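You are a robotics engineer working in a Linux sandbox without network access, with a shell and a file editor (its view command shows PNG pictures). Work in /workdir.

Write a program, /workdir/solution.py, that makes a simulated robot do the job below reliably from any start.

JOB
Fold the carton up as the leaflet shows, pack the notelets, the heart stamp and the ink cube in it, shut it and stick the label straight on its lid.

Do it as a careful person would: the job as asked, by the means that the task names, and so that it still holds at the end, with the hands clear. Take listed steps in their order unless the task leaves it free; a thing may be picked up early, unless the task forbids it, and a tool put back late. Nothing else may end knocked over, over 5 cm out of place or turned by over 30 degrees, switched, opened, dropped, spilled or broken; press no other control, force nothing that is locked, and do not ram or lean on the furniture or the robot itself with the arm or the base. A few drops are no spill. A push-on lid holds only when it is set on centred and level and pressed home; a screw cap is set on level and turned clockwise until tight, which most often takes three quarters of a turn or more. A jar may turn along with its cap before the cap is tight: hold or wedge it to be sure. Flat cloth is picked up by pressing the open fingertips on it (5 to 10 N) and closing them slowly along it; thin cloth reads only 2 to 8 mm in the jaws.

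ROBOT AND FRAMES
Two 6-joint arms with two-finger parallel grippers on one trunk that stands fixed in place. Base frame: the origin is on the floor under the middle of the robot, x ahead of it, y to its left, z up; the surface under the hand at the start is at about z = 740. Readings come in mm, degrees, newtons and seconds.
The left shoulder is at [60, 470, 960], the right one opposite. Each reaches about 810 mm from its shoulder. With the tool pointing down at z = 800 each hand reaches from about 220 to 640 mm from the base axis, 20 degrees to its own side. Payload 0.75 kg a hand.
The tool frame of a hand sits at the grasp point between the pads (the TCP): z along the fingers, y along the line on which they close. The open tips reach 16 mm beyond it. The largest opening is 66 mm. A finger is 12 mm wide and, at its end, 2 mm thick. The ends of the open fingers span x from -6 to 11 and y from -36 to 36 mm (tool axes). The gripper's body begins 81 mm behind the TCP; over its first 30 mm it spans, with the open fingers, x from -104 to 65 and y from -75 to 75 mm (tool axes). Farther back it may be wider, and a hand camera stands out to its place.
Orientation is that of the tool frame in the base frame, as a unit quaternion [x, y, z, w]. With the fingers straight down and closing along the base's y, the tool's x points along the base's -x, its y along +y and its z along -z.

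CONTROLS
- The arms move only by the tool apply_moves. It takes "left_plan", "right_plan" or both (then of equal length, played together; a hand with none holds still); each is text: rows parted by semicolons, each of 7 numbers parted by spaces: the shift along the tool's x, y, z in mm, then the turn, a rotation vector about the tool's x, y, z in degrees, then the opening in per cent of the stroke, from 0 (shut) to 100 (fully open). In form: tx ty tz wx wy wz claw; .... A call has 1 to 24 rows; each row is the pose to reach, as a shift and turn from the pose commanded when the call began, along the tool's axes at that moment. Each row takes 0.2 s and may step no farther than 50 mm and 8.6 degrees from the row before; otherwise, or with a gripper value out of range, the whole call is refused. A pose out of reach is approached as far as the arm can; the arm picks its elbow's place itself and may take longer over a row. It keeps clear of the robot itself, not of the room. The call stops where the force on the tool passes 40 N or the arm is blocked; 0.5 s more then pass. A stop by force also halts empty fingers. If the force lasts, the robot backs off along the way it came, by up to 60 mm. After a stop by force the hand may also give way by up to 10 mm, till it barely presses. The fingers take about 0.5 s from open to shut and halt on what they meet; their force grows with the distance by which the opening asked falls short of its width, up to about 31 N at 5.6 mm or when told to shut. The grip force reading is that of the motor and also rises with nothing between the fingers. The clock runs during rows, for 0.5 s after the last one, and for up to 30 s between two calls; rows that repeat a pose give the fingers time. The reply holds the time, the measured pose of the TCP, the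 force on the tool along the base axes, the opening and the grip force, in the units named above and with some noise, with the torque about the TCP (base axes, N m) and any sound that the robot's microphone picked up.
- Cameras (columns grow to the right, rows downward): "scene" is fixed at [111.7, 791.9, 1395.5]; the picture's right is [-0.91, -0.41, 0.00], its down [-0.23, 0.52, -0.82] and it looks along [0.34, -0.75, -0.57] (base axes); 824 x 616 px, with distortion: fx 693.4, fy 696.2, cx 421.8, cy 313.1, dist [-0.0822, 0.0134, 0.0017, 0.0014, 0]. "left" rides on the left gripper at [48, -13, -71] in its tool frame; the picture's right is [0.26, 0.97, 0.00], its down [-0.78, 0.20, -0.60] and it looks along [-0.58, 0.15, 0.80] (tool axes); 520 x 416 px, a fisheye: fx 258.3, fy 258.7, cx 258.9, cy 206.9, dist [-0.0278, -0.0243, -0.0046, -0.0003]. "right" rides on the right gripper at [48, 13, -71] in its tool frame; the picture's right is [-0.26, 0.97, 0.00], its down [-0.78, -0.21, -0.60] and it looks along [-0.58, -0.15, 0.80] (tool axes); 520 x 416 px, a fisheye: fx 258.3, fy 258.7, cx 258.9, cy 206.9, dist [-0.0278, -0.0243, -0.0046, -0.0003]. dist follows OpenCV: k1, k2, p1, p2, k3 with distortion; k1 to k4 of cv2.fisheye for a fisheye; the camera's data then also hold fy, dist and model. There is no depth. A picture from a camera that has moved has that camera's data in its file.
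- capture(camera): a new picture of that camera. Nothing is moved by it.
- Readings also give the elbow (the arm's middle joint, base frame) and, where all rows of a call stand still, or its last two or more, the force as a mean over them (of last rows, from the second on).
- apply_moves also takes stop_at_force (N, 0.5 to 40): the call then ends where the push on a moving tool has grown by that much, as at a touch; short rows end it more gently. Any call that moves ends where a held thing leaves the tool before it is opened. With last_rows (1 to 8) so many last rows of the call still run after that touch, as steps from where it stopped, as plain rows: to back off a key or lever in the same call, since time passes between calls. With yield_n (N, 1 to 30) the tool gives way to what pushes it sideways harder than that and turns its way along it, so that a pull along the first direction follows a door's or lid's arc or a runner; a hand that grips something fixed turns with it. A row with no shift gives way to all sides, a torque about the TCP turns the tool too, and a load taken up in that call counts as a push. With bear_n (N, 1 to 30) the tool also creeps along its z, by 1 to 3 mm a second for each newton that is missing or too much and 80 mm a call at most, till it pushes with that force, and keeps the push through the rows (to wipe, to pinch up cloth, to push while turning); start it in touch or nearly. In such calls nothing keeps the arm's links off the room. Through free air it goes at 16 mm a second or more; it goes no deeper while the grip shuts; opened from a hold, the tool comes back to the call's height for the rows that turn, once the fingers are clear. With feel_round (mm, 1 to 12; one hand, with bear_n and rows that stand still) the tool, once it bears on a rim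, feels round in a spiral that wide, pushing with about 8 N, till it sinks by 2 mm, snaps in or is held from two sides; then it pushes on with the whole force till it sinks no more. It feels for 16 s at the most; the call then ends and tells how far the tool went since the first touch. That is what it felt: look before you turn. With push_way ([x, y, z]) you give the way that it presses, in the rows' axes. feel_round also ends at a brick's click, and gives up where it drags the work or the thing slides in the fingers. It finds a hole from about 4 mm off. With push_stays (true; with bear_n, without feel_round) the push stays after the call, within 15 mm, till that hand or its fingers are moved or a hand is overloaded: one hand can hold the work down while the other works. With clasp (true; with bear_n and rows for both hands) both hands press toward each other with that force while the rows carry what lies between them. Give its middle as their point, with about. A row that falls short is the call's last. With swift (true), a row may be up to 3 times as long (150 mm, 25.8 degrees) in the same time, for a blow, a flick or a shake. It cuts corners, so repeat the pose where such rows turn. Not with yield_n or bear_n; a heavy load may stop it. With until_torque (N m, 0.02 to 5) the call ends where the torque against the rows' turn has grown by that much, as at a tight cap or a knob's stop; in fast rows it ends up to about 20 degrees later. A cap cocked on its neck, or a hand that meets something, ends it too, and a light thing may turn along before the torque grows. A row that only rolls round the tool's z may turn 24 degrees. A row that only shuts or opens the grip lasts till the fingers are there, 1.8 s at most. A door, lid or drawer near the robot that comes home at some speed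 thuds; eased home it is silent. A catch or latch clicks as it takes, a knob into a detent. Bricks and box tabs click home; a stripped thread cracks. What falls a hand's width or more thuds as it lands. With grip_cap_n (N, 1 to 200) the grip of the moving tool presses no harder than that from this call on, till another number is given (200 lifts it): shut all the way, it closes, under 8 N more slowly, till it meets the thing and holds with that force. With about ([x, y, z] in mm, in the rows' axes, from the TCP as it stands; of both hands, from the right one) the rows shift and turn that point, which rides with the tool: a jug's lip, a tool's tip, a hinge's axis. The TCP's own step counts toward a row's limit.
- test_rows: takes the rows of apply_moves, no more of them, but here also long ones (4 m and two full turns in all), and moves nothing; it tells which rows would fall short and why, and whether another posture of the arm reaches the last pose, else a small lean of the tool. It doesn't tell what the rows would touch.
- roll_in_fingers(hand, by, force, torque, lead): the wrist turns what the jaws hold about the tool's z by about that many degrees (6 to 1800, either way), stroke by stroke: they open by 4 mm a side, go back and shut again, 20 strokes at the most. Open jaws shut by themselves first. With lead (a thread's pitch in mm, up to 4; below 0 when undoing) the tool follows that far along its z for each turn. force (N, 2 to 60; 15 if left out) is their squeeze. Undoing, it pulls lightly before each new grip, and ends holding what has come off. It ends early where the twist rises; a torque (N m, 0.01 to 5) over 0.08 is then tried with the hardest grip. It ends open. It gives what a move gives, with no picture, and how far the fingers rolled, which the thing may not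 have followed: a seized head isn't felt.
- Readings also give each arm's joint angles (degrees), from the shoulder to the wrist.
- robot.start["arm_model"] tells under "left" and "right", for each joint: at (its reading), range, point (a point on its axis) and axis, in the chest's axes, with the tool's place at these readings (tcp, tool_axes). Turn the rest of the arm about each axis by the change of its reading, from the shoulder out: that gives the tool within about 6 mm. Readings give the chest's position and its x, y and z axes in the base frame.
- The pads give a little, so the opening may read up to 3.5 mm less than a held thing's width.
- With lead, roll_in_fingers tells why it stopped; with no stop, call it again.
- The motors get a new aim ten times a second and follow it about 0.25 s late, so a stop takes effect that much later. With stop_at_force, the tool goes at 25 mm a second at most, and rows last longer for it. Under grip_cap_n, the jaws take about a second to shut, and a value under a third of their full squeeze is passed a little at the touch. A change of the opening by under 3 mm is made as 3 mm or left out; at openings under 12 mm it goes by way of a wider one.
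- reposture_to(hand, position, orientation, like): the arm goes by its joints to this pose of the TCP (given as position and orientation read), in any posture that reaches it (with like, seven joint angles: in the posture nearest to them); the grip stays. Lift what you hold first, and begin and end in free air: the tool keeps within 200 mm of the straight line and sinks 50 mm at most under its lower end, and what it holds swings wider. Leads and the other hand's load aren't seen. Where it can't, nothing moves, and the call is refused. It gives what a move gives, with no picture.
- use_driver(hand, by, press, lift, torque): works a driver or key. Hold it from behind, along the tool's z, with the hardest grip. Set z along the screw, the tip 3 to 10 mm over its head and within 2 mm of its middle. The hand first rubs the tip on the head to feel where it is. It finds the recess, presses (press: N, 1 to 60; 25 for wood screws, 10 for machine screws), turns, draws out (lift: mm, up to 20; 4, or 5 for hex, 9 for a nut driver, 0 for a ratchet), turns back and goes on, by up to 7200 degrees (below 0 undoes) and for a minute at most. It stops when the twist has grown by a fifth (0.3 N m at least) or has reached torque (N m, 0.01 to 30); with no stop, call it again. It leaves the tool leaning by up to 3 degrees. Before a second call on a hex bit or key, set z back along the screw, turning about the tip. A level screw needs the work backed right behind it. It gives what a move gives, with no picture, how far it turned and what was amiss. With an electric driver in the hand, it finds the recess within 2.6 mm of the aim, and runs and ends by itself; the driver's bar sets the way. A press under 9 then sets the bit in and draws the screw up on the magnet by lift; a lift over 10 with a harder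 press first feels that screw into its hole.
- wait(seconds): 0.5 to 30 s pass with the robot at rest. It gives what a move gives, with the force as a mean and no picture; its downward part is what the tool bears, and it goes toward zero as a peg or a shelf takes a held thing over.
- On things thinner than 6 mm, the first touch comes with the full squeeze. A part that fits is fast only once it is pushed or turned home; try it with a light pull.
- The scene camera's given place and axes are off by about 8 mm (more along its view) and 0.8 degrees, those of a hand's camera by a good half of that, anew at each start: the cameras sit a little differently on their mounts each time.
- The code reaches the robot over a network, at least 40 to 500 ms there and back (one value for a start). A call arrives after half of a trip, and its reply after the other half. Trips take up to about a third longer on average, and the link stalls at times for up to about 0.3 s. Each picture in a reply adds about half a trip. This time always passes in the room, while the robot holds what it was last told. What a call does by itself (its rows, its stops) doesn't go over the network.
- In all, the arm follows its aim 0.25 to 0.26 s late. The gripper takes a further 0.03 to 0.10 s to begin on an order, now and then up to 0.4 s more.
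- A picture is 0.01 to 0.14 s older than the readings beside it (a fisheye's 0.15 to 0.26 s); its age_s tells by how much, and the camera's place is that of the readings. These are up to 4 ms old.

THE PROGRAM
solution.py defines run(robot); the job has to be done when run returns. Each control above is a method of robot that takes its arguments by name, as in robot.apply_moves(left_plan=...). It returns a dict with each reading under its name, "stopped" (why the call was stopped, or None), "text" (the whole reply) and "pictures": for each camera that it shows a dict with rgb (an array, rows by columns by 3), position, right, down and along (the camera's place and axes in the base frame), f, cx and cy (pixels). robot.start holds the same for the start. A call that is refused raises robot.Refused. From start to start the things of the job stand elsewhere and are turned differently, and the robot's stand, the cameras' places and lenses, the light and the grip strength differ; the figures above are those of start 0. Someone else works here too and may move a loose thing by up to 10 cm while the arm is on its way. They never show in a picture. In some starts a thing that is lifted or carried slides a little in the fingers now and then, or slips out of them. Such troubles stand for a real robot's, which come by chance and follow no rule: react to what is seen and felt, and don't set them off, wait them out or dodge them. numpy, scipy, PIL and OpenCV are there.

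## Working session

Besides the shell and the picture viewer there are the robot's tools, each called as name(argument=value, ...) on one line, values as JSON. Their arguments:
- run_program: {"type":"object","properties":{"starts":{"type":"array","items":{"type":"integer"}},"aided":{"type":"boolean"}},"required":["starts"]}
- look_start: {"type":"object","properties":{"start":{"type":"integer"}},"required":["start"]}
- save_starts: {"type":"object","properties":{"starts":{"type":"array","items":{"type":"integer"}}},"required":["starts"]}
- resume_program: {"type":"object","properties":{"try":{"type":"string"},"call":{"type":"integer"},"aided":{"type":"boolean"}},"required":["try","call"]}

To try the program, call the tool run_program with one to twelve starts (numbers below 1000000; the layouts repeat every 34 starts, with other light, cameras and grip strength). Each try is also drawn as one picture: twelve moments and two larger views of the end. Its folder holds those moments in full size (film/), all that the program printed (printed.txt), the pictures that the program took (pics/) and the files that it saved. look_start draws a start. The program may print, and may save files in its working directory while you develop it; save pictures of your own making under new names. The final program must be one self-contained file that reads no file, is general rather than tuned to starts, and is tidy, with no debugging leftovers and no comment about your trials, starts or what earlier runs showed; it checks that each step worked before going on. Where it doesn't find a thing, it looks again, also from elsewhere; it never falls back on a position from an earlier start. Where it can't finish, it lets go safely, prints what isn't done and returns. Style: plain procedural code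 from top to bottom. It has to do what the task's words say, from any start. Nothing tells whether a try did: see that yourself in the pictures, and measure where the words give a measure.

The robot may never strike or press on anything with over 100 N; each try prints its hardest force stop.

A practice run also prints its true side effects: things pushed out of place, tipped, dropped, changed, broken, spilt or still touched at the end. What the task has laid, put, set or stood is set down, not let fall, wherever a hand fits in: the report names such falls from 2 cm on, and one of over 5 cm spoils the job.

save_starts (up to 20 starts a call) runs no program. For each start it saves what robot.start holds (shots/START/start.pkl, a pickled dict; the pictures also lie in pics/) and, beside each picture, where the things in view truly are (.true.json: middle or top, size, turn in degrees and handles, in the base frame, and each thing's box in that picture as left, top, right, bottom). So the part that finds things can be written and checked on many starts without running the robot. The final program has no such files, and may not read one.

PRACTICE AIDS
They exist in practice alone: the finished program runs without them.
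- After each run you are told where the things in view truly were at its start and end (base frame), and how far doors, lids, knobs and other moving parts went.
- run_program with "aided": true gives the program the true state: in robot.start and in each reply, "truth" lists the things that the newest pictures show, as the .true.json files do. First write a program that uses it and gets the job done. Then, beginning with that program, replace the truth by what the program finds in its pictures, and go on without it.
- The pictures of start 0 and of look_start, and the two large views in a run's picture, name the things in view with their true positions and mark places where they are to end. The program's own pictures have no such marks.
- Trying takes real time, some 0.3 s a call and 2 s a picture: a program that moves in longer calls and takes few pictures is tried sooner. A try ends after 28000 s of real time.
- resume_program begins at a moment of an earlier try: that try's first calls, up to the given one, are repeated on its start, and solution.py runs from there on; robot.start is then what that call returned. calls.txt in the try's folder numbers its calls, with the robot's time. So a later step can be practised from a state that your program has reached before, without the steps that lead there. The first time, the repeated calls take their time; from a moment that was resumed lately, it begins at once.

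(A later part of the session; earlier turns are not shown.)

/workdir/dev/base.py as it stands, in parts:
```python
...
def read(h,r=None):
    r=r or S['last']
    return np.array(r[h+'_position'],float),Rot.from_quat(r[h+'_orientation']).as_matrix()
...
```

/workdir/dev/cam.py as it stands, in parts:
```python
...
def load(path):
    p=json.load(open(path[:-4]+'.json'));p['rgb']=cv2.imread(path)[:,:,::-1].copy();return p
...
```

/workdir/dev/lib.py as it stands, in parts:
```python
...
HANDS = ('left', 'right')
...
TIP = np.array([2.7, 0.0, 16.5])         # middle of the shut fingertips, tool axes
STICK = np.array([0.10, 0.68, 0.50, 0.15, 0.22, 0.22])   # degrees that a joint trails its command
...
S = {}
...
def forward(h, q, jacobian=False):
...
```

run_program(starts=[11,0,1,4], aided=true)

```text
start 11: the program ran to its end; ended at 211 s after 94 calls; force stops 0; side effects: none; picture: runs/052_start11/film.png
truly, at the start (base frame, mm): carton middle [362.0, 33.0, 741.0], turned -90.0 degrees; notelets middle [407.0, -319.0, 755.0], turned -87.0 degrees; carton inside top [366.0, 33.0, 742.0], turned -90.0 degrees; heart stamp middle [497.0, -330.0, 757.0], turned -98.0 degrees; ink cube middle [577.0, -316.0, 755.0], turned -85.0 degrees; label middle [378.0, 384.0, 815.0], turned -123.0 degrees; carton left outer wall middle [362.0, 134.0, 741.0], turned to -0.0 degrees (shut 90.0, open 0.0); carton left front ear middle [292.0, 126.0, 741.0], turned to -0.0 degrees (shut 90.0, open 0.0); carton left wall top middle [362.0, 162.0, 741.0], turned to -0.0 degrees (shut 90.0, open 0.0); carton front wall middle [291.0, 33.0, 741.0], turned to 0.0 degrees (shut 90.0, open 0.0); carton left inner wall middle [362.0, 188.0, 741.0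], turned to -0.0 degrees (shut 90.0, open 0.0); carton left back ear middle [431.0, 126.0, 741.0], turned to 0.0 degrees (shut 90.0, open 0.0); carton back wall middle [433.0, 33.0, 741.0], turned to -0.0 degrees (shut 90.0, open 0.0); carton right front ear middle [292.0, -60.0, 741.0], turned to -0.0 degrees (shut 90.0, open 0.0); carton left lid wing middle [504.0, 119.0, 741.0], turned to 0.0 degrees (shut 90.0, open 0.0); carton right outer wall middle [362.0, -68.0, 741.0], turned to -0.0 degrees (shut 90.0, open 0.0)
truly, at the end (base frame, mm): carton middle [362.0, 33.0, 741.0], turned -90.0 degrees; notelets middle [407.0, -319.0, 755.0], turned -87.0 degrees; carton inside top [366.0, 33.0, 742.0], turned -90.0 degrees; heart stamp middle [497.0, -330.0, 757.0], turned -98.0 degrees; ink cube middle [577.0, -316.0, 755.0], turned -85.0 degrees; label middle [378.0, 384.0, 815.0], turned -123.0 degrees; label feeder middle [418.0, 358.0, 777.0], turned -123.0 degrees; carton left inner wall middle [362.0, 188.0, 741.0], turned to -0.0 degrees (shut 90.0, open 0.0); carton left wall top middle [362.0, 162.0, 741.0], turned to -0.0 degrees (shut 90.0, open 0.0); carton left outer wall middle [362.0, 134.0, 741.0], turned to -0.0 degrees (shut 90.0, open 0.0); carton right inner wall middle [362.0, -122.0, 741.0], turned to -0.0 degrees (shut 90.0, open 0.0); carton left front ear middle [292.0, 126.0, 741.0], turned to -0.0 degrees (shut 90.0, open 0.0); gift box parts board middle [492.0, -320.0, 743.0], turned -91.0 degrees; carton left back ear middle [431.0, 126.0, 741.0], turned to 0.0 degrees (shut 90.0, open 0.0); carton right wall top middle [362.0, -95.0, 741.0], turned to -0.0 degrees (shut 90.0, open 0.0); carton right outer wall middle [362.0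, -68.0, 741.0], turned to -0.0 degrees (shut 90.0, open 0.0)
truly, parts that move: carton left outer wall turns from 90 (shut) to 0 (open) degrees: -0 at the start, -0 to -0 on the way, -0 at the end; carton left front ear turns from 90 (shut) to 0 (open) degrees: -0 at the start, -0 to -0 on the way, -0 at the end; carton left wall top turns from 90 (shut) to 0 (open) degrees: -0 at the start, -0 to -0 on the way, -0 at the end; carton front wall turns from 90 (shut) to 0 (open) degrees: 0 at the start, 0 to 0 on the way, 0 at the end; carton left inner wall turns from 90 (shut) to 0 (open) degrees: -0 at the start, -0 to -0 on the way, -0 at the end; carton left back ear turns from 90 (shut) to 0 (open) degrees: 0 at the start, 0 to 0 on the way, 0 at the end; carton back wall turns from 90 (shut) to 0 (open) degrees: -0 at the start, -0 to -0 on the way, -0 at the end; carton right front ear turns from 90 (shut) to 0 (open) degrees: -0 at the start, -0 to -0 on the way, -0 at the end

start 0: the program ran to its end; ended at 216 s after 94 calls; force stops 0; side effects: none; picture: runs/052_start0/film.png
truly, at the start (base frame, mm): carton middle [304.0, 48.0, 741.0], turned -75.0 degrees; notelets middle [573.0, -256.0, 755.0], turned 103.0 degrees; carton inside top [308.0, 49.0, 742.0], turned -75.0 degrees; heart stamp middle [482.0, -260.0, 757.0], turned 92.0 degrees; ink cube middle [406.0, -288.0, 755.0], turned 105.0 degrees; label middle [405.0, 385.0, 815.0], turned -53.0 degrees; gift box parts board middle [489.0, -269.0, 743.0], turned 99.0 degrees; carton left outer wall middle [277.0, 145.0, 741.0], turned to -0.0 degrees (shut 90.0, open 0.0); carton left front ear middle [212.0, 119.0, 741.0], turned to -0.0 degrees (shut 90.0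, open 0.0); carton front wall middle [236.0, 29.0, 741.0], turned to 0.0 degrees (shut 90.0, open 0.0); carton right inner wall middle [345.0, -101.0, 741.0], turned to -0.0 degrees (shut 90.0, open 0.0); carton left wall top middle [270.0, 172.0, 741.0], turned to -0.0 degrees (shut 90.0, open 0.0); carton left back ear middle [346.0, 156.0, 741.0], turned to 0.0 degrees (shut 90.0, open 0.0); carton back wall middle [372.0, 67.0, 741.0], turned to -0.0 degrees (shut 90.0, open 0.0); carton left inner wall middle [263.0, 197.0, 741.0], turned to -0.0 degrees (shut 90.0, open 0.0); carton right wall top middle [338.0, -76.0, 741.0], turned to -0.0 degrees (shut 90.0, open 0.0)
truly, at the end (base frame, mm): carton middle [304.0, 48.0, 741.0], turned -75.0 degrees; notelets middle [573.0, -256.0, 755.0], turned 103.0 degrees; carton inside top [308.0, 49.0, 742.0], turned -75.0 degrees; heart stamp middle [482.0, -260.0, 757.0], turned 92.0 degrees; ink cube middle [406.0, -288.0, 755.0], turned 105.0 degrees; label middle [405.0, 385.0, 815.0], turned -53.0 degrees; carton left back ear middle [346.0, 156.0, 741.0], turned to 0.0 degrees (shut 90.0, open 0.0); carton left inner wall middle [263.0, 197.0, 741.0], turned to -0.0 degrees (shut 90.0, open 0.0); carton left lid wing middle [418.0, 168.0, 741.0], turned to 0.0 degrees (shut 90.0, open 0.0); carton left wall top middle [270.0, 172.0, 741.0], turned to -0.0 degrees (shut 90.0, open 0.0); gift box parts board middle [489.0, -269.0, 743.0], turned 99.0 degrees; carton left outer wall middle [277.0, 145.0, 741.0], turned to -0.0 degrees (shut 90.0, open 0.0); label feeder middle [443.0, 414.0, 777.0], turned -53.0 degrees; carton right inner wall middle [345.0, -101.0, 741.0], turned to -0.0 degrees (shut 90.0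, open 0.0); carton right wall top middle [338.0, -76.0, 741.0], turned to -0.0 degrees (shut 90.0, open 0.0); carton left front ear middle [212.0, 119.0, 741.0], turned to -0.0 degrees (shut 90.0, open 0.0)
truly, parts that move: carton left outer wall turns from 90 (shut) to 0 (open) degrees: -0 at the start, -0 to -0 on the way, -0 at the end; carton left front ear turns from 90 (shut) to 0 (open) degrees: -0 at the start, -0 to -0 on the way, -0 at the end; carton front wall turns from 90 (shut) to 0 (open) degrees: 0 at the start, 0 to 0 on the way, 0 at the end; carton right inner wall turns from 90 (shut) to 0 (open) degrees: -0 at the start, -0 to -0 on the way, -0 at the end; carton left wall top turns from 90 (shut) to 0 (open) degrees: -0 at the start, -0 to -0 on the way, -0 at the end; carton left back ear turns from 90 (shut) to 0 (open) degrees: 0 at the start, 0 to 0 on the way, 0 at the end; carton back wall turns from 90 (shut) to 0 (open) degrees: -0 at the start, -0 to -0 on the way, -0 at the end; carton left inner wall turns from 90 (shut) to 0 (open) degrees: -0 at the start, -0 to -0 on the way, -0 at the end

start 1: the program ran to its end; ended at 210 s after 94 calls; force stops 0; side effects: none; picture: runs/052_start1/film.png
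truly, at the start (base frame, mm): carton middle [343.0, -11.0, 741.0], turned -101.0 degrees; notelets middle [610.0, -423.0, 755.0], turned 49.0 degrees; carton inside top [347.0, -12.0, 742.0], turned -101.0 degrees; heart stamp middle [553.0, -353.0, 757.0], turned 38.0 degrees; ink cube middle [486.0, -307.0, 755.0], turned 51.0 degrees; label middle [391.0, 384.0, 815.0], turned -68.0 degrees; carton left outer wall middle [363.0, 88.0, 741.0], turned to -0.0 degrees (shut 90.0, open 0.0); carton left front ear middle [293.0, 93.0, 741.0], turned to -0.0 degrees (shut 90.0, open 0.0); carton left wall top middle [368.0, 115.0, 741.0], turned to -0.0 degrees (shut 90.0, open 0.0); carton front wall middle [274.0, 2.0, 741.0], turned to 0.0 degrees (shut 90.0, open 0.0); carton left back ear middle [429.0, 67.0, 741.0], turned to 0.0 degrees (shut 90.0, open 0.0); carton back wall middle [413.0, -25.0, 741.0], turned to -0.0 degrees (shut 90.0, open 0.0); carton left inner wall middle [373.0, 141.0, 741.0], turned to -0.0 degrees (shut 90.0, open 0.0); carton right outer wall middle [324.0, -110.0, 741.0], turned to -0.0 degrees (shut 90.0, open 0.0); carton left lid wing middle [499.0, 46.0, 741.0], turned to 0.0 degrees (shut 90.0, open 0.0); carton lid middle [482.0, -38.0, 741.0], turned to -0.0 degrees (shut 90.0, open 0.0)
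truly, at the end (base frame, mm): carton middle [343.0, -11.0, 741.0], turned -101.0 degrees; notelets middle [610.0, -423.0, 755.0], turned 49.0 degrees; carton inside top [347.0, -12.0, 742.0], turned -101.0 degrees; heart stamp middle [553.0, -353.0, 757.0], turned 38.0 degrees; ink cube middle [486.0, -307.0, 755.0], turned 51.0 degrees; label middle [391.0, 384.0, 815.0], turned -68.0 degrees; carton right inner wall middle [314.0, -163.0, 741.0], turned to -0.0 degrees (shut 90.0, open 0.0); label feeder middle [436.0, 403.0, 777.0], turned -68.0 degrees; carton right wall top middle [319.0, -137.0, 741.0], turned to -0.0 degrees (shut 90.0, open 0.0); carton left inner wall middle [373.0, 141.0, 741.0], turned to -0.0 degrees (shut 90.0, open 0.0); carton right back ear middle [394.0, -116.0, 741.0], turned to 0.0 degrees (shut 90.0, open 0.0); carton right outer wall middle [324.0, -110.0, 741.0], turned to -0.0 degrees (shut 90.0, open 0.0); carton left wall top middle [368.0, 115.0, 741.0], turned to -0.0 degrees (shut 90.0, open 0.0); carton left outer wall middle [363.0, 88.0, 741.0], turned to -0.0 degrees (shut 90.0, open 0.0); carton right lid wing middle [467.0, -122.0, 741.0], turned to 0.0 degrees (shut 90.0, open 0.0); carton left front ear middle [293.0, 93.0, 741.0], turned to -0.0 degrees (shut 90.0, open 0.0)
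truly, parts that move: carton left outer wall turns from 90 (shut) to 0 (open) degrees: -0 at the start, -0 to -0 on the way, -0 at the end; carton left front ear turns from 90 (shut) to 0 (open) degrees: -0 at the start, -0 to -0 on the way, -0 at the end; carton left wall top turns from 90 (shut) to 0 (open) degrees: -0 at the start, -0 to -0 on the way, -0 at the end; carton front wall turns from 90 (shut) to 0 (open) degrees: 0 at the start, 0 to 0 on the way, 0 at the end; carton left back ear turns from 90 (shut) to 0 (open) degrees: 0 at the start, 0 to 0 on the way, 0 at the end; carton back wall turns from 90 (shut) to 0 (open) degrees: -0 at the start, -0 to -0 on the way, -0 at the end; carton left inner wall turns from 90 (shut) to 0 (open) degrees: -0 at the start, -0 to -0 on the way, -0 at the end; carton right outer wall turns from 90 (shut) to 0 (open) degrees: -0 at the start, -0 to -0 on the way, -0 at the end

start 4: the program ran to its end; ended at 212 s after 94 calls; force stops 0; side effects: none; picture: runs/052_start4/film.png
truly, at the start (base frame, mm): carton middle [390.0, 46.0, 741.0], turned -122.0 degrees; notelets middle [422.0, -428.0, 755.0], turned -66.0 degrees; carton inside top [394.0, 44.0, 742.0], turned -122.0 degrees; heart stamp middle [510.0, -407.0, 757.0], turned -77.0 degrees; ink cube middle [581.0, -366.0, 755.0], turned -64.0 degrees; label middle [399.0, 310.0, 815.0], turned -108.0 degrees; gift box parts board middle [502.0, -399.0, 743.0], turned -70.0 degrees; carton right front ear middle [282.0, 5.0, 741.0], turned to -0.0 degrees (shut 90.0, open 0.0); carton front wall middle [331.0, 84.0, 741.0], turned to 0.0 degrees (shut 90.0, open 0.0); carton right outer wall middle [336.0, -39.0, 741.0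], turned to -0.0 degrees (shut 90.0, open 0.0); carton right lid wing middle [464.0, -102.0, 741.0], turned to 0.0 degrees (shut 90.0, open 0.0); carton right wall top middle [322.0, -62.0, 741.0], turned to -0.0 degrees (shut 90.0, open 0.0); carton right inner wall middle [307.0, -85.0, 741.0], turned to -0.0 degrees (shut 90.0, open 0.0); carton left front ear middle [382.0, 162.0, 741.0], turned to -0.0 degrees (shut 90.0, open 0.0); carton right back ear middle [399.0, -69.0, 741.0], turned to 0.0 degrees (shut 90.0, open 0.0); carton back wall middle [450.0, 8.0, 741.0], turned to -0.0 degrees (shut 90.0, open 0.0)
truly, at the end (base frame, mm): carton middle [390.0, 46.0, 741.0], turned -122.0 degrees; notelets middle [422.0, -428.0, 755.0], turned -66.0 degrees; carton inside top [394.0, 44.0, 742.0], turned -122.0 degrees; heart stamp middle [510.0, -407.0, 757.0], turned -77.0 degrees; ink cube middle [581.0, -366.0, 755.0], turned -64.0 degrees; label middle [399.0, 310.0, 815.0], turned -108.0 degrees; label feeder middle [445.0, 295.0, 777.0], turned -108.0 degrees; carton left front ear middle [382.0, 162.0, 741.0], turned to -0.0 degrees (shut 90.0, open 0.0); carton left inner wall middle [473.0, 177.0, 741.0], turned to -0.0 degrees (shut 90.0, open 0.0); carton left wall top middle [459.0, 155.0, 741.0], turned to -0.0 degrees (shut 90.0, open 0.0); carton left outer wall middle [445.0, 131.0, 741.0], turned to -0.0 degrees (shut 90.0, open 0.0); carton right inner wall middle [307.0, -85.0, 741.0], turned to -0.0 degrees (shut 90.0, open 0.0); carton front wall middle [331.0, 84.0, 741.0], turned to 0.0 degrees (shut 90.0, open 0.0); carton right lid wing middle [464.0, -102.0, 741.0], turned to 0.0 degrees (shut 90.0, open 0.0); carton right back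 ear middle [399.0, -69.0, 741.0], turned to 0.0 degrees (shut 90.0, open 0.0); carton right wall top middle [322.0, -62.0, 741.0], turned to -0.0 degrees (shut 90.0, open 0.0)
truly, parts that move: carton right front ear turns from 90 (shut) to 0 (open) degrees: -0 at the start, -0 to -0 on the way, -0 at the end; carton front wall turns from 90 (shut) to 0 (open) degrees: 0 at the start, 0 to 0 on the way, 0 at the end; carton right outer wall turns from 90 (shut) to 0 (open) degrees: -0 at the start, -0 to -0 on the way, -0 at the end; carton right lid wing turns from 90 (shut) to 0 (open) degrees: 0 at the start, 0 to 0 on the way, 0 at the end; carton right wall top turns from 90 (shut) to 0 (open) degrees: -0 at the start, -0 to -0 on the way, -0 at the end; carton right inner wall turns from 90 (shut) to 0 (open) degrees: -0 at the start, -0 to -0 on the way, -0 at the end; carton left front ear turns from 90 (shut) to 0 (open) degrees: -0 at the start, -0 to -0 on the way, -0 at the end; carton right back ear turns from 90 (shut) to 0 (open) degrees: 0 at the start, 0 to 0 on the way, 0 at the end
```

```bash
cd /workdir/dev; cat > /tmp/sag.py <<'E'
exec(open('lib.py').read())
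import pickle
np.set_printoptions(precision=2,suppress=True,linewidth=200)
for n in (11,0,1,4):
    D=pickle.load(open(f'../runs/052_start{n}/sag.pkl','rb'))
    for h in HANDS:
        d=[x for x in D if x[0]==h];S['model']={h:d[0][5]}
        Q=np.array([x[1] for x in d]);L=np.array([x[2] for x in d]);Mq=np.array([x[3] for x in d])
        G=[];Js=[]
        for q in Q:
            p,R,J,P=forward(h,q,True);W=J[3:].T/100;Js.append(J[:3]+np.cross(J[3:].T/100,R@TIP).T)
            ms=[(1,(P[1]+P[2])/2,.8),(2,(P[2]+P[4])/2,.8),(5,p-R[:,2]*150,1.0)]
            G.append([sum(m*np.cross(c-P[j],[0,0,-9.81])@W[j]/1000 for k,c,m in ms if k>=j) for j in range(6)])
        G=np.array(G);E=Mq-Q-L   # measured - commanded
        res=np.zeros_like(E);line=''
        for j in range(6):
            X=np.c_[np.ones(len(E)),-L[:,j]/STICK[j]];c=np.linalg.lstsq(X,E[:,j],rcond=None)[0];r=E[:,j]-X@c;res[:,j]=r
            X2=np.c_[X,G[:,j]-G[:,j].mean()];c2=np.linalg.lstsq(X2,E[:,j],rcond=None)[0]
            line+=' |%5.2f %.2f sd%.2f g%.2f'%(c[0],c[1],r.std(),(E[:,j]-X2@c2).std())
        tip=np.array([J@np.radians(r) for J,r in zip(Js,res)])
        print(n,h[0],line,'tip sd',tip.std(0))
E
python3 /tmp/sag.py
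```

```text
11 l  |-0.00 0.17 sd0.10 g0.10 | 0.96 0.65 sd0.26 g0.19 | 0.54 0.51 sd0.18 g0.18 |-0.03 0.17 sd0.20 g0.19 | 0.00 0.27 sd0.16 g0.16 | 0.01 0.11 sd0.22 g0.21 tip sd [0.91 0.68 1.68]
11 r  | 0.01 0.17 sd0.11 g0.11 | 1.09 0.78 sd0.16 g0.14 | 0.50 0.45 sd0.29 g0.28 |-0.15 0.21 sd0.17 g0.16 |-0.03 0.26 sd0.21 g0.19 | 0.02 0.26 sd0.23 g0.22 tip sd [1.04 1.06 1.4 ]
0 l  |-0.01 0.12 sd0.11 g0.11 | 1.03 0.65 sd0.23 g0.14 | 0.38 0.38 sd0.21 g0.21 |-0.09 0.26 sd0.21 g0.18 | 0.07 0.15 sd0.21 g0.20 | 0.09 0.22 sd0.27 g0.26 tip sd [0.71 0.85 1.59]
0 r  |-0.02 0.10 sd0.09 g0.09 | 1.13 0.79 sd0.20 g0.15 | 0.41 0.38 sd0.22 g0.22 |-0.11 0.16 sd0.20 g0.14 |-0.01 0.14 sd0.20 g0.20 | 0.00 0.22 sd0.23 g0.22 tip sd [0.8  0.78 1.62]
1 l  |-0.02 0.13 sd0.09 g0.09 | 0.98 0.72 sd0.24 g0.16 | 0.50 0.50 sd0.19 g0.19 |-0.01 0.15 sd0.30 g0.29 | 0.03 0.21 sd0.19 g0.17 |-0.06 0.17 sd0.33 g0.33 tip sd [0.7  0.69 1.66]
1 r  |-0.01 0.08 sd0.06 g0.06 | 1.11 0.81 sd0.19 g0.17 | 0.47 0.49 sd0.29 g0.28 |-0.14 0.13 sd0.20 g0.18 |-0.03 0.25 sd0.27 g0.27 | 0.04 0.18 sd0.25 g0.22 tip sd [0.85 0.8  1.3 ]
4 l  |-0.03 0.14 sd0.11 g0.11 | 0.99 0.72 sd0.27 g0.20 | 0.56 0.49 sd0.24 g0.24 | 0.03 0.12 sd0.22 g0.21 |-0.02 0.17 sd0.25 g0.25 |-0.06 0.17 sd0.27 g0.27 tip sd [0.68 0.95 1.74]
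4 r  |-0.00 0.11 sd0.13 g0.13 | 1.13 0.79 sd0.22 g0.16 | 0.45 0.38 sd0.28 g0.28 |-0.07 0.07 sd0.21 g0.19 | 0.01 0.16 sd0.27 g0.27 |-0.04 0.15 sd0.23 g0.22 tip sd [0.96 0.8  1.61]
```

```bash
cd /workdir/dev; ls -la; wc -l lib.py geo.py safe.py dbg.py prim.py prim2.py prim3.py; cat b
```

```text
total 372
drwxr-xr-x 2 agent agent   4096 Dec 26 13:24 .
drwxr-xr-x 7 agent agent   4096 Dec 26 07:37 ..
-rwxr-xr-x 1 agent agent    157 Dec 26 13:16 b
-rw-r--r-- 1 agent agent   1471 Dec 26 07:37 base.py
-rw-r--r-- 1 agent agent    836 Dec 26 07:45 cal1.py
-rw-r--r-- 1 agent agent   2163 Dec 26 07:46 cal2.py
-rw-r--r-- 1 agent agent   1229 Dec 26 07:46 cal3.py
-rw-r--r-- 1 agent agent   2208 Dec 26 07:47 cam.py
-rw-r--r-- 1 agent agent   8212 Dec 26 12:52 dbg.py
-rw-r--r-- 1 agent agent    872 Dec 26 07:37 e1.py
-rw-r--r-- 1 agent agent   1704 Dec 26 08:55 e10.py
-rw-r--r-- 1 agent agent    731 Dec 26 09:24 e11.py
-rw-r--r-- 1 agent agent    390 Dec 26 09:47 e12.py
-rw-r--r-- 1 agent agent   1099 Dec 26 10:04 e13.py
-rw-r--r-- 1 agent agent   1223 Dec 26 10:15 e14.py
-rw-r--r-- 1 agent agent    565 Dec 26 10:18 e15.py
-rw-r--r-- 1 agent agent    670 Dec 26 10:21 e16.py
-rw-r--r-- 1 agent agent    585 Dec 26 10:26 e17.py
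-rw-r--r-- 1 agent agent    823 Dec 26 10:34 e18.py
-rw-r--r-- 1 agent agent   1236 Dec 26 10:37 e19.py
-rw-r--r-- 1 agent agent   1351 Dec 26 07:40 e2.py
-rw-r--r-- 1 agent agent    814 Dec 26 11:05 e20.py
-rw-r--r-- 1 agent agent    467 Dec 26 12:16 e21.py
-rw-r--r-- 1 agent agent     95 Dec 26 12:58 e22.py
-rw-r--r-- 1 agent agent    112 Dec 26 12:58 e23.py
-rw-r--r-- 1 agent agent    310 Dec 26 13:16 e24.py
-rw-r--r-- 1 agent agent   1112 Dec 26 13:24 e25.py
-rw-r--r-- 1 agent agent    867 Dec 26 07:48 e3.py
-rw-r--r-- 1 agent agent   1256 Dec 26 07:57 e4.py
-rw-r--r-- 1 agent agent   1497 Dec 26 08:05 e5.py
-rw-r--r-- 1 agent agent   1369 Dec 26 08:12 e6.py
-rw-r--r-- 1 agent agent   2174 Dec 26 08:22 e7.py
-rw-r--r-- 1 agent agent   1318 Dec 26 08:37 e8.py
-rw-r--r-- 1 agent agent    937 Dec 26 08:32 e9.py
-rw-r--r-- 1 agent agent   1592 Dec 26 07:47 fing.py
-rw-r--r-- 1 agent agent   3209 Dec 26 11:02 geo.py
-rw-r--r-- 1 agent agent    775 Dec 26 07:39 geo1.py
-rw-r--r-- 1 agent agent    821 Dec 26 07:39 geo2.py
-rw-r--r-- 1 agent agent   1335 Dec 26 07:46 kin.py
-rw-r--r-- 1 agent agent  16419 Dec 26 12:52 lib.py
-rwxr-xr-x 1 agent agent    280 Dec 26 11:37 log
-rw-r--r-- 1 agent agent   2806 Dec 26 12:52 mock.py
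-rw-r--r-- 1 agent agent    638 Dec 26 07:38 mont.py
-rw-r--r-- 1 agent agent    853 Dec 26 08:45 ov.py
-rw-r--r-- 1 agent agent    920 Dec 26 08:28 plat.py
-rw-r--r-- 1 agent agent  12385 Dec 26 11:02 prim.py
-rw-r--r-- 1 agent agent   5839 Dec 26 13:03 prim2.py
-rw-r--r-- 1 agent agent   1680 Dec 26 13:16 prim3.py
-rw-r--r-- 1 agent agent   4173 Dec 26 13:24 safe.py
-rw-r--r-- 1 agent agent   1620 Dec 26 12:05 t1.py
-rw-r--r-- 1 agent agent    672 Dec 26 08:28 top.py
-rw-r--r-- 1 agent agent   3466 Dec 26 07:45 trk.py
-rw-r--r-- 1 agent agent 118309 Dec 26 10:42 truth.pkl
-rw-r--r-- 1 agent agent   2992 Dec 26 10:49 view.py
  392 lib.py
   61 geo.py
   85 safe.py
  141 dbg.py
  213 prim.py
   90 prim2.py
   28 prim3.py
 1010 total
cd /workdir/dev; cat lib.py geo.py safe.py dbg.py prim.py prim2.py prim3.py $1 > ../solution.py; python3 mock.py ${2:-11} 2>&1 | tail -${3:-1} | cut -c1-200
```

```bash
cd /workdir/dev; cat lib.py
```

```text
from functools import lru_cache

import numpy as np
import cv2
from scipy.optimize import least_squares
from scipy.spatial import cKDTree
from scipy.spatial.distance import cdist
from scipy.spatial.transform import Rotation as Rot

HANDS = ('left', 'right')
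SIDE = {'left': -1, 'right': 1}          # the sign of u on each hand's side of the carton
OTHER = {'left': 'right', 'right': 'left'}
JOINTS = [0, 1, 3, 4, 5, 6]
TABLE = 740.0
CARD = 1.5
DOWN = np.diag([-1.0, 1.0, -1.0])
TIP = np.array([2.7, 0.0, 16.5])         # middle of the shut fingertips, tool axes
STICK = np.array([0.10, 0.68, 0.50, 0.15, 0.22, 0.22])   # degrees that a joint trails its command
SAG = np.array([0.0, 0.32, 0.0, 0.0, 0.05, 0.0])
STIFF = np.array([43.0, 265.0, 227.0, 78.0, 37.0, 10.4])  # N m per radian
S = {}


class Failed(Exception):
    pass


# ---------------------------------------------------------------- geometry

def unit(v):
    v = np.asarray(v, float)
    return v / np.linalg.norm(v)


def rot(axis, deg):
    if isinstance(axis, str):
        axis = np.eye(3)['xyz'.index(axis)]
    return cv2.Rodrigues(unit(axis) * np.radians(deg))[0]


def from_vec(deg):
    return cv2.Rodrigues(np.radians(np.asarray(deg, float)))[0]


def to_vec(R):
    return Rot.from_matrix(R).as_rotvec(degrees=True)


def axes(z, y):
    """Tool axes with the fingers along z that close as nearly along y as they can."""
    z = unit(z)
    x = unit(np.cross(y, z))
    return np.column_stack([x, np.cross(z, x), z])


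# ---------------------------------------------------------------- the arms

def forward(h, q, jacobian=False):
    m = S['model'][h]
    R, t, points, ways = np.eye(3), np.zeros(3), [], []
    for point, axis, turn in zip(m['point'], m['axis'], np.radians(q - m['at'])):
        points.append(R @ point + t)
        ways.append(R @ axis)
        r = cv2.Rodrigues(axis * turn)[0]
        t = t + R @ (point - r @ point)
        R = R @ r
    p = R @ m['tcp'] + t
    if jacobian:
        return p, R @ m['axes'], np.vstack([np.cross(ways, p - np.array(points)).T, 100 * np.array(ways).T]), points
    return p, R @ m['axes']


def inverse(h, p, R, q):
    """Joint angles near q for a pose, and by how much they miss it."""
    q = np.array(q, float)
    for _ in range(40):
        p0, R0, J, _ = forward(h, q, True)
        miss = np.r_[p - p0, 100 * np.radians(to_vec(R @ R0.T))]
        if np.linalg.norm(miss) < 0.01:
            break
        step = np.linalg.solve(J.T @ J + np.eye(6), J.T @ miss)
        q += np.degrees(step) * 0.4 / max(0.4, abs(step).max())
    return q, np.linalg.norm(miss)


def next_joints(h, p, R, q):
    """Like inverse, for the next row of a path: near a straight wrist the forearm rolls little and the hand leans a bit instead."""
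    start, q = q, np.array(q, float)
    for _ in range(25):
        p0, R0, J, _ = forward(h, q, True)
        J[:3] += np.cross(J[3:].T / 100, R0 @ TIP).T
        drag = 40 * max(0, 1 - abs(q[4] - S['offset'][h][4]) / 20)
        J = np.vstack([J, np.eye(6)[3] * drag])
        miss = np.r_[p - p0 + (R - R0) @ TIP, 100 * np.radians(to_vec(R @ R0.T)), drag * np.radians(start[3] - q[3])]
        step = np.linalg.solve(J.T @ J + np.eye(6), J.T @ miss)
        q += np.degrees(step) * 0.4 / max(0.4, abs(step).max())
        if abs(step).max() < 1e-5:
            break
    return q, max(np.linalg.norm(miss[:3]), np.linalg.norm(miss[3:6]) / 14)


def margin(h, q):
    limits = S['model'][h]['range']
    return min((q - limits[:, 0]).min(), (limits[:, 1] - q).min())


def read_pose(h):
    r = S['reply']
    return np.array(r[h + '_position'], float), Rot.from_quat(r[h + '_orientation']).as_matrix()


def read_joints(h):
    return inverse(h, *read_pose(h), np.array(S['reply'][h + '_joint angles'])[JOINTS])[0]


def now(h):
    """Where the tool truly is."""
    return forward(h, read_joints(h) + S['offset'][h])


def begin(robot):
    S.update(robot=robot, reply=robot.start, model={}, offset={}, mount={}, command={}, joints={}, lead={}, trim={}, grip={}, angles={}, things={},
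             adrift=set())
    S['given mount'] = {}
    chest = np.array(robot.start['chest position'])
    for h in HANDS:
        m = robot.start['arm_model'][h]
        S['model'][h] = dict(at=np.array(m['at'])[JOINTS], range=np.array(m['range'])[JOINTS],
                             point=np.array(m['point'])[JOINTS] + chest, axis=[unit(m['axis'][j]) for j in JOINTS],
                             tcp=m['tcp'] + chest, axes=Rot.from_matrix(np.transpose(m['tool_axes'])).as_matrix())
        p, R = read_pose(h)
        c, Rc = given_pose(robot.start['pictures'][h])
        S['mount'][h] = S['given mount'][h] = (R.T @ (c - p), R.T @ Rc)
        S['offset'][h] = np.zeros(6)
        S['command'][h] = (p, R)
        S['joints'][h] = read_joints(h)
        S['lead'][h] = np.zeros(6)
        S['trim'][h] = np.zeros(6)
        S['grip'][h] = 100.0


def aim(h):
    """The true pose that the hand was last sent to."""
    return forward(h, S['joints'][h] + S['offset'][h])


def send(rows, restore_other=True, **options):
    """Play rows of commanded poses (p, R, grip), for one hand or both; False if the robot stopped on the way."""
    fine = {h: [S['command'][h] + (S['grip'][h],)] for h in rows}
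    for row in zip(*rows.values()):
        count = max(len(between(fine[h][-1], pose, 49, 8.4, np.zeros(3))) for h, pose in zip(rows, row))
        for h, pose in zip(rows, row):
            fine[h] += between(fine[h][-1], pose, 49, 8.4, np.zeros(3), count)
    for i in range(1, max(map(len, fine.values())), 24):
        plans = {}
        for h in rows:
            p0, R0, _ = fine[h][i - 1]
            plans[h + '_plan'] = '; '.join(' '.join('%.3f' % v for v in np.r_[R0.T @ (p - p0), to_vec(R0.T @ R), g])
                                           for p, R, g in fine[h][i:i + 24])
        S['reply'] = reply = S['robot'].apply_moves(**plans, **options)
        halted = reply['stopped'] or any('out of reach' in key for key in reply)
        for h in rows:
            p, R, S['grip'][h] = fine[h][i:i + 24][-1]
            S['command'][h] = read_pose(h) if halted else (p, R)
            if halted:
                S['joints'][h], S['lead'][h] = read_joints(h), np.zeros(6)
                S['adrift'].add(h)
        if reply['stopped'] and len(rows) == 1 and restore_other:
            # A stop also sets the other hand's command to where it stands, which takes away its push.
            other = OTHER[h]
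            before, S['command'][other] = S['command'][other], read_pose(other)
            S['adrift'].add(other)
            send({other: [before + (S['grip'][other],)]}, False)
        if halted:
            return False
    return True


def strain(h, q, force, point=TIP):
    """How far the joints' commands must lie ahead for a point of the tool to push with this force."""
    _, R, J, _ = forward(h, q + S['offset'][h], True)
    return np.degrees(J.T @ np.r_[force, np.cross(R @ point, force) / 100] / 1000 / STIFF)


def press(h, force, point=TIP, shares=(1,)):
    """Stay where the hand is and push with this force."""
    q = S['joints'][h] = read_joints(h)
    S['lead'][h] = np.zeros(6)
    send({h: [forward(h, q - SAG + strain(h, q, share * np.array(force, float), point)) + (S['grip'][h],) for share in shares]})


def follow(paths, rest=1, push={}, **options):
    """Take the hands through true poses (p, R, grip), one to a row, leading each joint by its friction."""
    rows, ends = {}, {}
    count = max(map(len, paths.values())) + rest
    for h, path in paths.items():
        q, lead, rows[h] = S['joints'][h], S['lead'][h], []
        for p, R, g in path:
            new, miss = next_joints(h, p, R, q + S['offset'][h])
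            new -= S['offset'][h]
            if miss > 1 or margin(h, new) < 1.2:
                raise Failed('the %s hand does not reach %s %s' % (h, np.round(p), np.round(new)))
            lead = np.clip(lead + 4 * (new - q), -STICK, STICK)
            q = new
            rows[h].append(forward(h, q + lead - SAG + S['trim'][h] + (strain(h, q, *push[h]) if h in push else 0)) + (g,))
        rows[h] += rows[h][-1:] * (count - len(path))
        ends[h] = q, lead
    for h in ends:
        S['joints'][h], S['lead'][h] = ends[h]
    return send(rows, **options)


def between(a, b, step=25.0, turn=6.0, point=TIP, least=1):
    """Poses from a (left out) to b, with the given point of the tool on a straight line."""
    start, end = a[0] + a[1] @ point, b[0] + b[1] @ point
    w = to_vec(a[1].T @ b[1])
    n = int(max(least, np.ceil(np.linalg.norm(end - start) / step), np.ceil(np.linalg.norm(w) / turn)))
    path = []
    for t in np.arange(1, n + 1) / n:
        R = a[1] @ from_vec(w * t)
        path.append((start + t * (end - start) - R @ point, R, b[2]))
    return path


def route(h, poses, step=25.0, turn=6.0):
    """Rows through the poses (p, R) or (p, R, grip), from where the hand was last sent."""
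    path, last = [], aim(h) + (S['grip'][h],)
    for pose in poses:
        pose = (np.asarray(pose[0], float), pose[1], pose[2] if len(pose) > 2 else last[2])
        path += between(last, pose, step, turn)
        last = pose
    return path


def go(h, *poses, step=25.0, turn=6.0, **options):
    return follow({h: route(h, poses, step, turn)}, **options)


def settle(h, within=0.8, tries=4):
    """In free air, nudge the joints until the fingertips are where they were sent."""
    for _ in range(tries):
        (p, R), (p0, R0) = aim(h), now(h)
        if np.linalg.norm(p + R @ TIP - p0 - R0 @ TIP) < within:
            break
        miss = S['joints'][h] - read_joints(h)
        lead = S['lead'][h].copy()
        for j in np.flatnonzero(abs(miss) > 0.04):
            if lead[j] * np.sign(miss[j]) < 0.9 * STICK[j]:
                lead[j] = np.sign(miss[j]) * STICK[j]
                S['trim'][h][j] *= 0.5
            else:
                S['trim'][h][j] += 0.8 * miss[j]
        S['lead'][h] = lead
        send({h: [forward(h, S['joints'][h] + lead - SAG + S['trim'][h]) + (S['grip'][h],)] * 2})


# ---------------------------------------------------------------- cameras

def given_pose(pic):
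    return np.array(pic['position'], float), Rot.from_matrix(np.transpose([pic['right'], pic['down'], pic['along']])).as_matrix()


def project(pic, pose, points):
    X = (points - pose[0]) @ pose[1]
    k = pic['dist']
    if pic['model'] == 'fisheye':
        r = np.hypot(X[..., 0], X[..., 1]) + 1e-9
        t = np.minimum(np.arctan2(r, X[..., 2]), 1.35)
        s = t * (1 + t ** 2 * (k[0] + t ** 2 * (k[1] + t ** 2 * (k[2] + t ** 2 * k[3])))) / r
        x, y = X[..., 0] * s, X[..., 1] * s
    else:
        a, b = X[..., 0] / X[..., 2], X[..., 1] / X[..., 2]
        r2 = np.minimum(a * a + b * b, 2)
        s = 1 + r2 * (k[0] + r2 * (k[1] + r2 * k[4]))
        x = a * s + 2 * k[2] * a * b + k[3] * (r2 + 2 * a * a)
        y = b * s + k[2] * (r2 + 2 * b * b) + 2 * k[3] * a * b
    return np.stack([pic['f'] * x + pic['cx'], pic['fy'] * y + pic['cy']], -1)


def sample(image, pixels):
    pixels = pixels.astype('float32')
    return cv2.remap(image, pixels[..., 0], pixels[..., 1], cv2.INTER_LINEAR, borderValue=0)


def camera_pose(h, q, offset=None, mount=None):
    p, R = forward(h, q + (S['offset'][h] if offset is None else offset))
    c, Rc = mount or S['mount'][h]
    return p + R @ c, R @ Rc


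def look(h):
    """A picture from a hand at rest, with how pink and how light each pixel is."""
    pic = dict(S['robot'].capture(camera=h)['pictures'][h], hand=h)
    c, Rc = given_pose(pic)
    c0, R0 = S['given mount'][h]
    R = Rc @ R0.T
    pic['q'] = inverse(h, c - R @ c0, R, S['joints'][h])[0]
    pic['pose'] = camera_pose(h, pic['q'])
    return shade(pic)


def shade(pic):
    f = pic['rgb'].astype('float32')
    pic['pink'] = cv2.GaussianBlur((f[..., 2] + 0.35 * f[..., 0] - 1.35 * f[..., 1]) / (f.sum(2) + 30), (0, 0), 0.7)
    pic['light'] = cv2.GaussianBlur(f.mean(2), (0, 0), 0.7)
    return pic


# ---------------------------------------------------------------- the flat blank

HALF_OUTLINE = [(0, -86), (6, -88), (10.5, -92), (12, -95.5), (73.4, -95.5), (74, -93.5), (92, -93.5), (114.5, -79), (114.5, -53),
                (111, -49), (110, -46.5), (125.7, -46.5), (126, -44), (131, -43.3), (179, -41), (179, 41), (131, 43.3), (126, 44),
                (125.7, 46.5), (110, 46.5), (111, 49), (114.5, 53), (114.5, 79), (92, 93.5), (74, 93.5), (70, 96), (69, 98), (76, 99),
                (90, 107), (100, 118), (107, 130), (109.5, 140), (109.5, 164), (67.5, 180), (67.5, 185), (63, 185.5), (63, 208),
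                (60, 219), (53, 226), (43, 229), (0, 229)]
OUTLINE = np.array(HALF_OUTLINE + [(-u, v) for u, v in HALF_OUTLINE[-2:0:-1]], float)


def rim_points(corners, step=4.0):
    points, ways = [], []
    for a, b in zip(corners, np.roll(corners, -1, 0)):
        length = np.linalg.norm(b - a)
        if length >= 7:
            n = int(length // step)
            points += [a + t * (b - a) for t in (np.arange(n) + 0.5) / n]
            ways += [(b - a) / length] * n
    return np.array(points), np.array(ways)


def frame(place):
    """Origin and axes of the carton (u to the right, v to the lid, z up) from x, y and yaw."""
    return np.array([place[0], place[1], TABLE]), rot('z', place[2])


def find_edges(pic, pose, points, outward, reach):
    """Where the pink ends near each point: found or not, the pixel, and the edge's normal in the picture."""
    a = project(pic, pose, points)
    along = project(pic, pose, points + np.cross([0, 0, 1], outward)) - a
    n = np.stack([along[:, 1], -along[:, 0]], 1) / (np.linalg.norm(along, axis=1)[:, None] + 1e-9)
    n *= np.sign(((project(pic, pose, points + outward) - a) * n).sum(1))[:, None]
    s = np.arange(-reach - 3, reach + 3.1, 0.5)
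    pixels = a[:, None] + s[None, :, None] * n[:, None]
    fall = cv2.filter2D(sample(pic['pink'], pixels), -1, np.r_[np.ones(5), 0, -np.ones(5)][None] / 5)
    fall[cv2.erode(sample(pic['light'], pixels), np.ones((1, 17))) < 75] = 0
    i, j = np.arange(len(a)), fall[:, 6:-6].argmax(1) + 6
    found = (fall[i, j] > 0.035) & (j > 6) & (j < len(s) - 7)
    fine = np.clip((fall[i, j - 1] - fall[i, j + 1]) / (2 * (fall[i, j - 1] - 2 * fall[i, j] + fall[i, j + 1]) - 1e-9), -1, 1)
    return found, a + (s[j] + 0.5 * fine)[:, None] * n, n


def track_blank(pic, place):
    """Fit the camera's pose to the flat blank's rim; keep the edges found with the picture."""
    origin, M = frame(place)
    flat, ways = rim_points(OUTLINE)
    local = np.c_[flat, np.full(len(flat), 1.2)]
    points, outward = local @ M.T + origin, np.c_[ways[:, 1], -ways[:, 0], 0 * ways[:, 0]] @ M.T
    c, R = pic['pose']
    for reach in (30, 25, 14, 8, 4, 3):
        found, pixels, normals = find_edges(pic, (c, R), points, outward, reach)
        if found.sum() < 60:
            return False

        def misses(x):
            seen = project(pic, (c + x[:3], from_vec(x[3:] / 2) @ R), points[found])
            return np.r_[((seen - pixels[found]) * normals[found]).sum(1), x * reach * 0.01]
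        fit = least_squares(misses, np.zeros(6), loss='cauchy', f_scale=max(0.5, reach / 5))
        c, R = c + fit.x[:3], from_vec(fit.x[3:] / 2) @ R
    pic['rim'] = (local[found], pixels[found], normals[found])
    pic['tracked'] = (c, R)
    return np.median(abs(fit.fun[:-6])) < 0.6


def calibrate(pics, place, sure=0.0):
    """Fit the joints' offsets, the cameras' mounts and the blank's place to all pictures of its rim."""
    def unpack(x, k):
        c, R = S['given mount'][HANDS[k]]
        x = x[3 + 12 * k:15 + 12 * k]
        return x[:6], (c + x[6:9], from_vec(x[9:]) @ R)

    def misses(x):
        origin, M = frame(place + x[:3])
        out = [x[:3] * sure, x[3:] * np.tile([0.5] * 6 + [0.25] * 3 + [2.0] * 3, 2)]
        for pic in pics:
            local, pixels, normals = pic['rim']
            pose = camera_pose(pic['hand'], pic['q'], *unpack(x, HANDS.index(pic['hand'])))
            out.append(0.5 * ((project(pic, pose, local @ M.T + origin) - pixels) * normals).sum(1))
        return np.concatenate(out)
    fit = least_squares(misses, np.zeros(27), loss='soft_l1')
    for k, h in enumerate(HANDS):
        S['offset'][h], S['mount'][h] = unpack(fit.x, k)
    print('calibration', fit.x.round(1), np.median(abs(fit.fun[27:])) * 2 if pics else 0)
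    return place + fit.x[:3]
```

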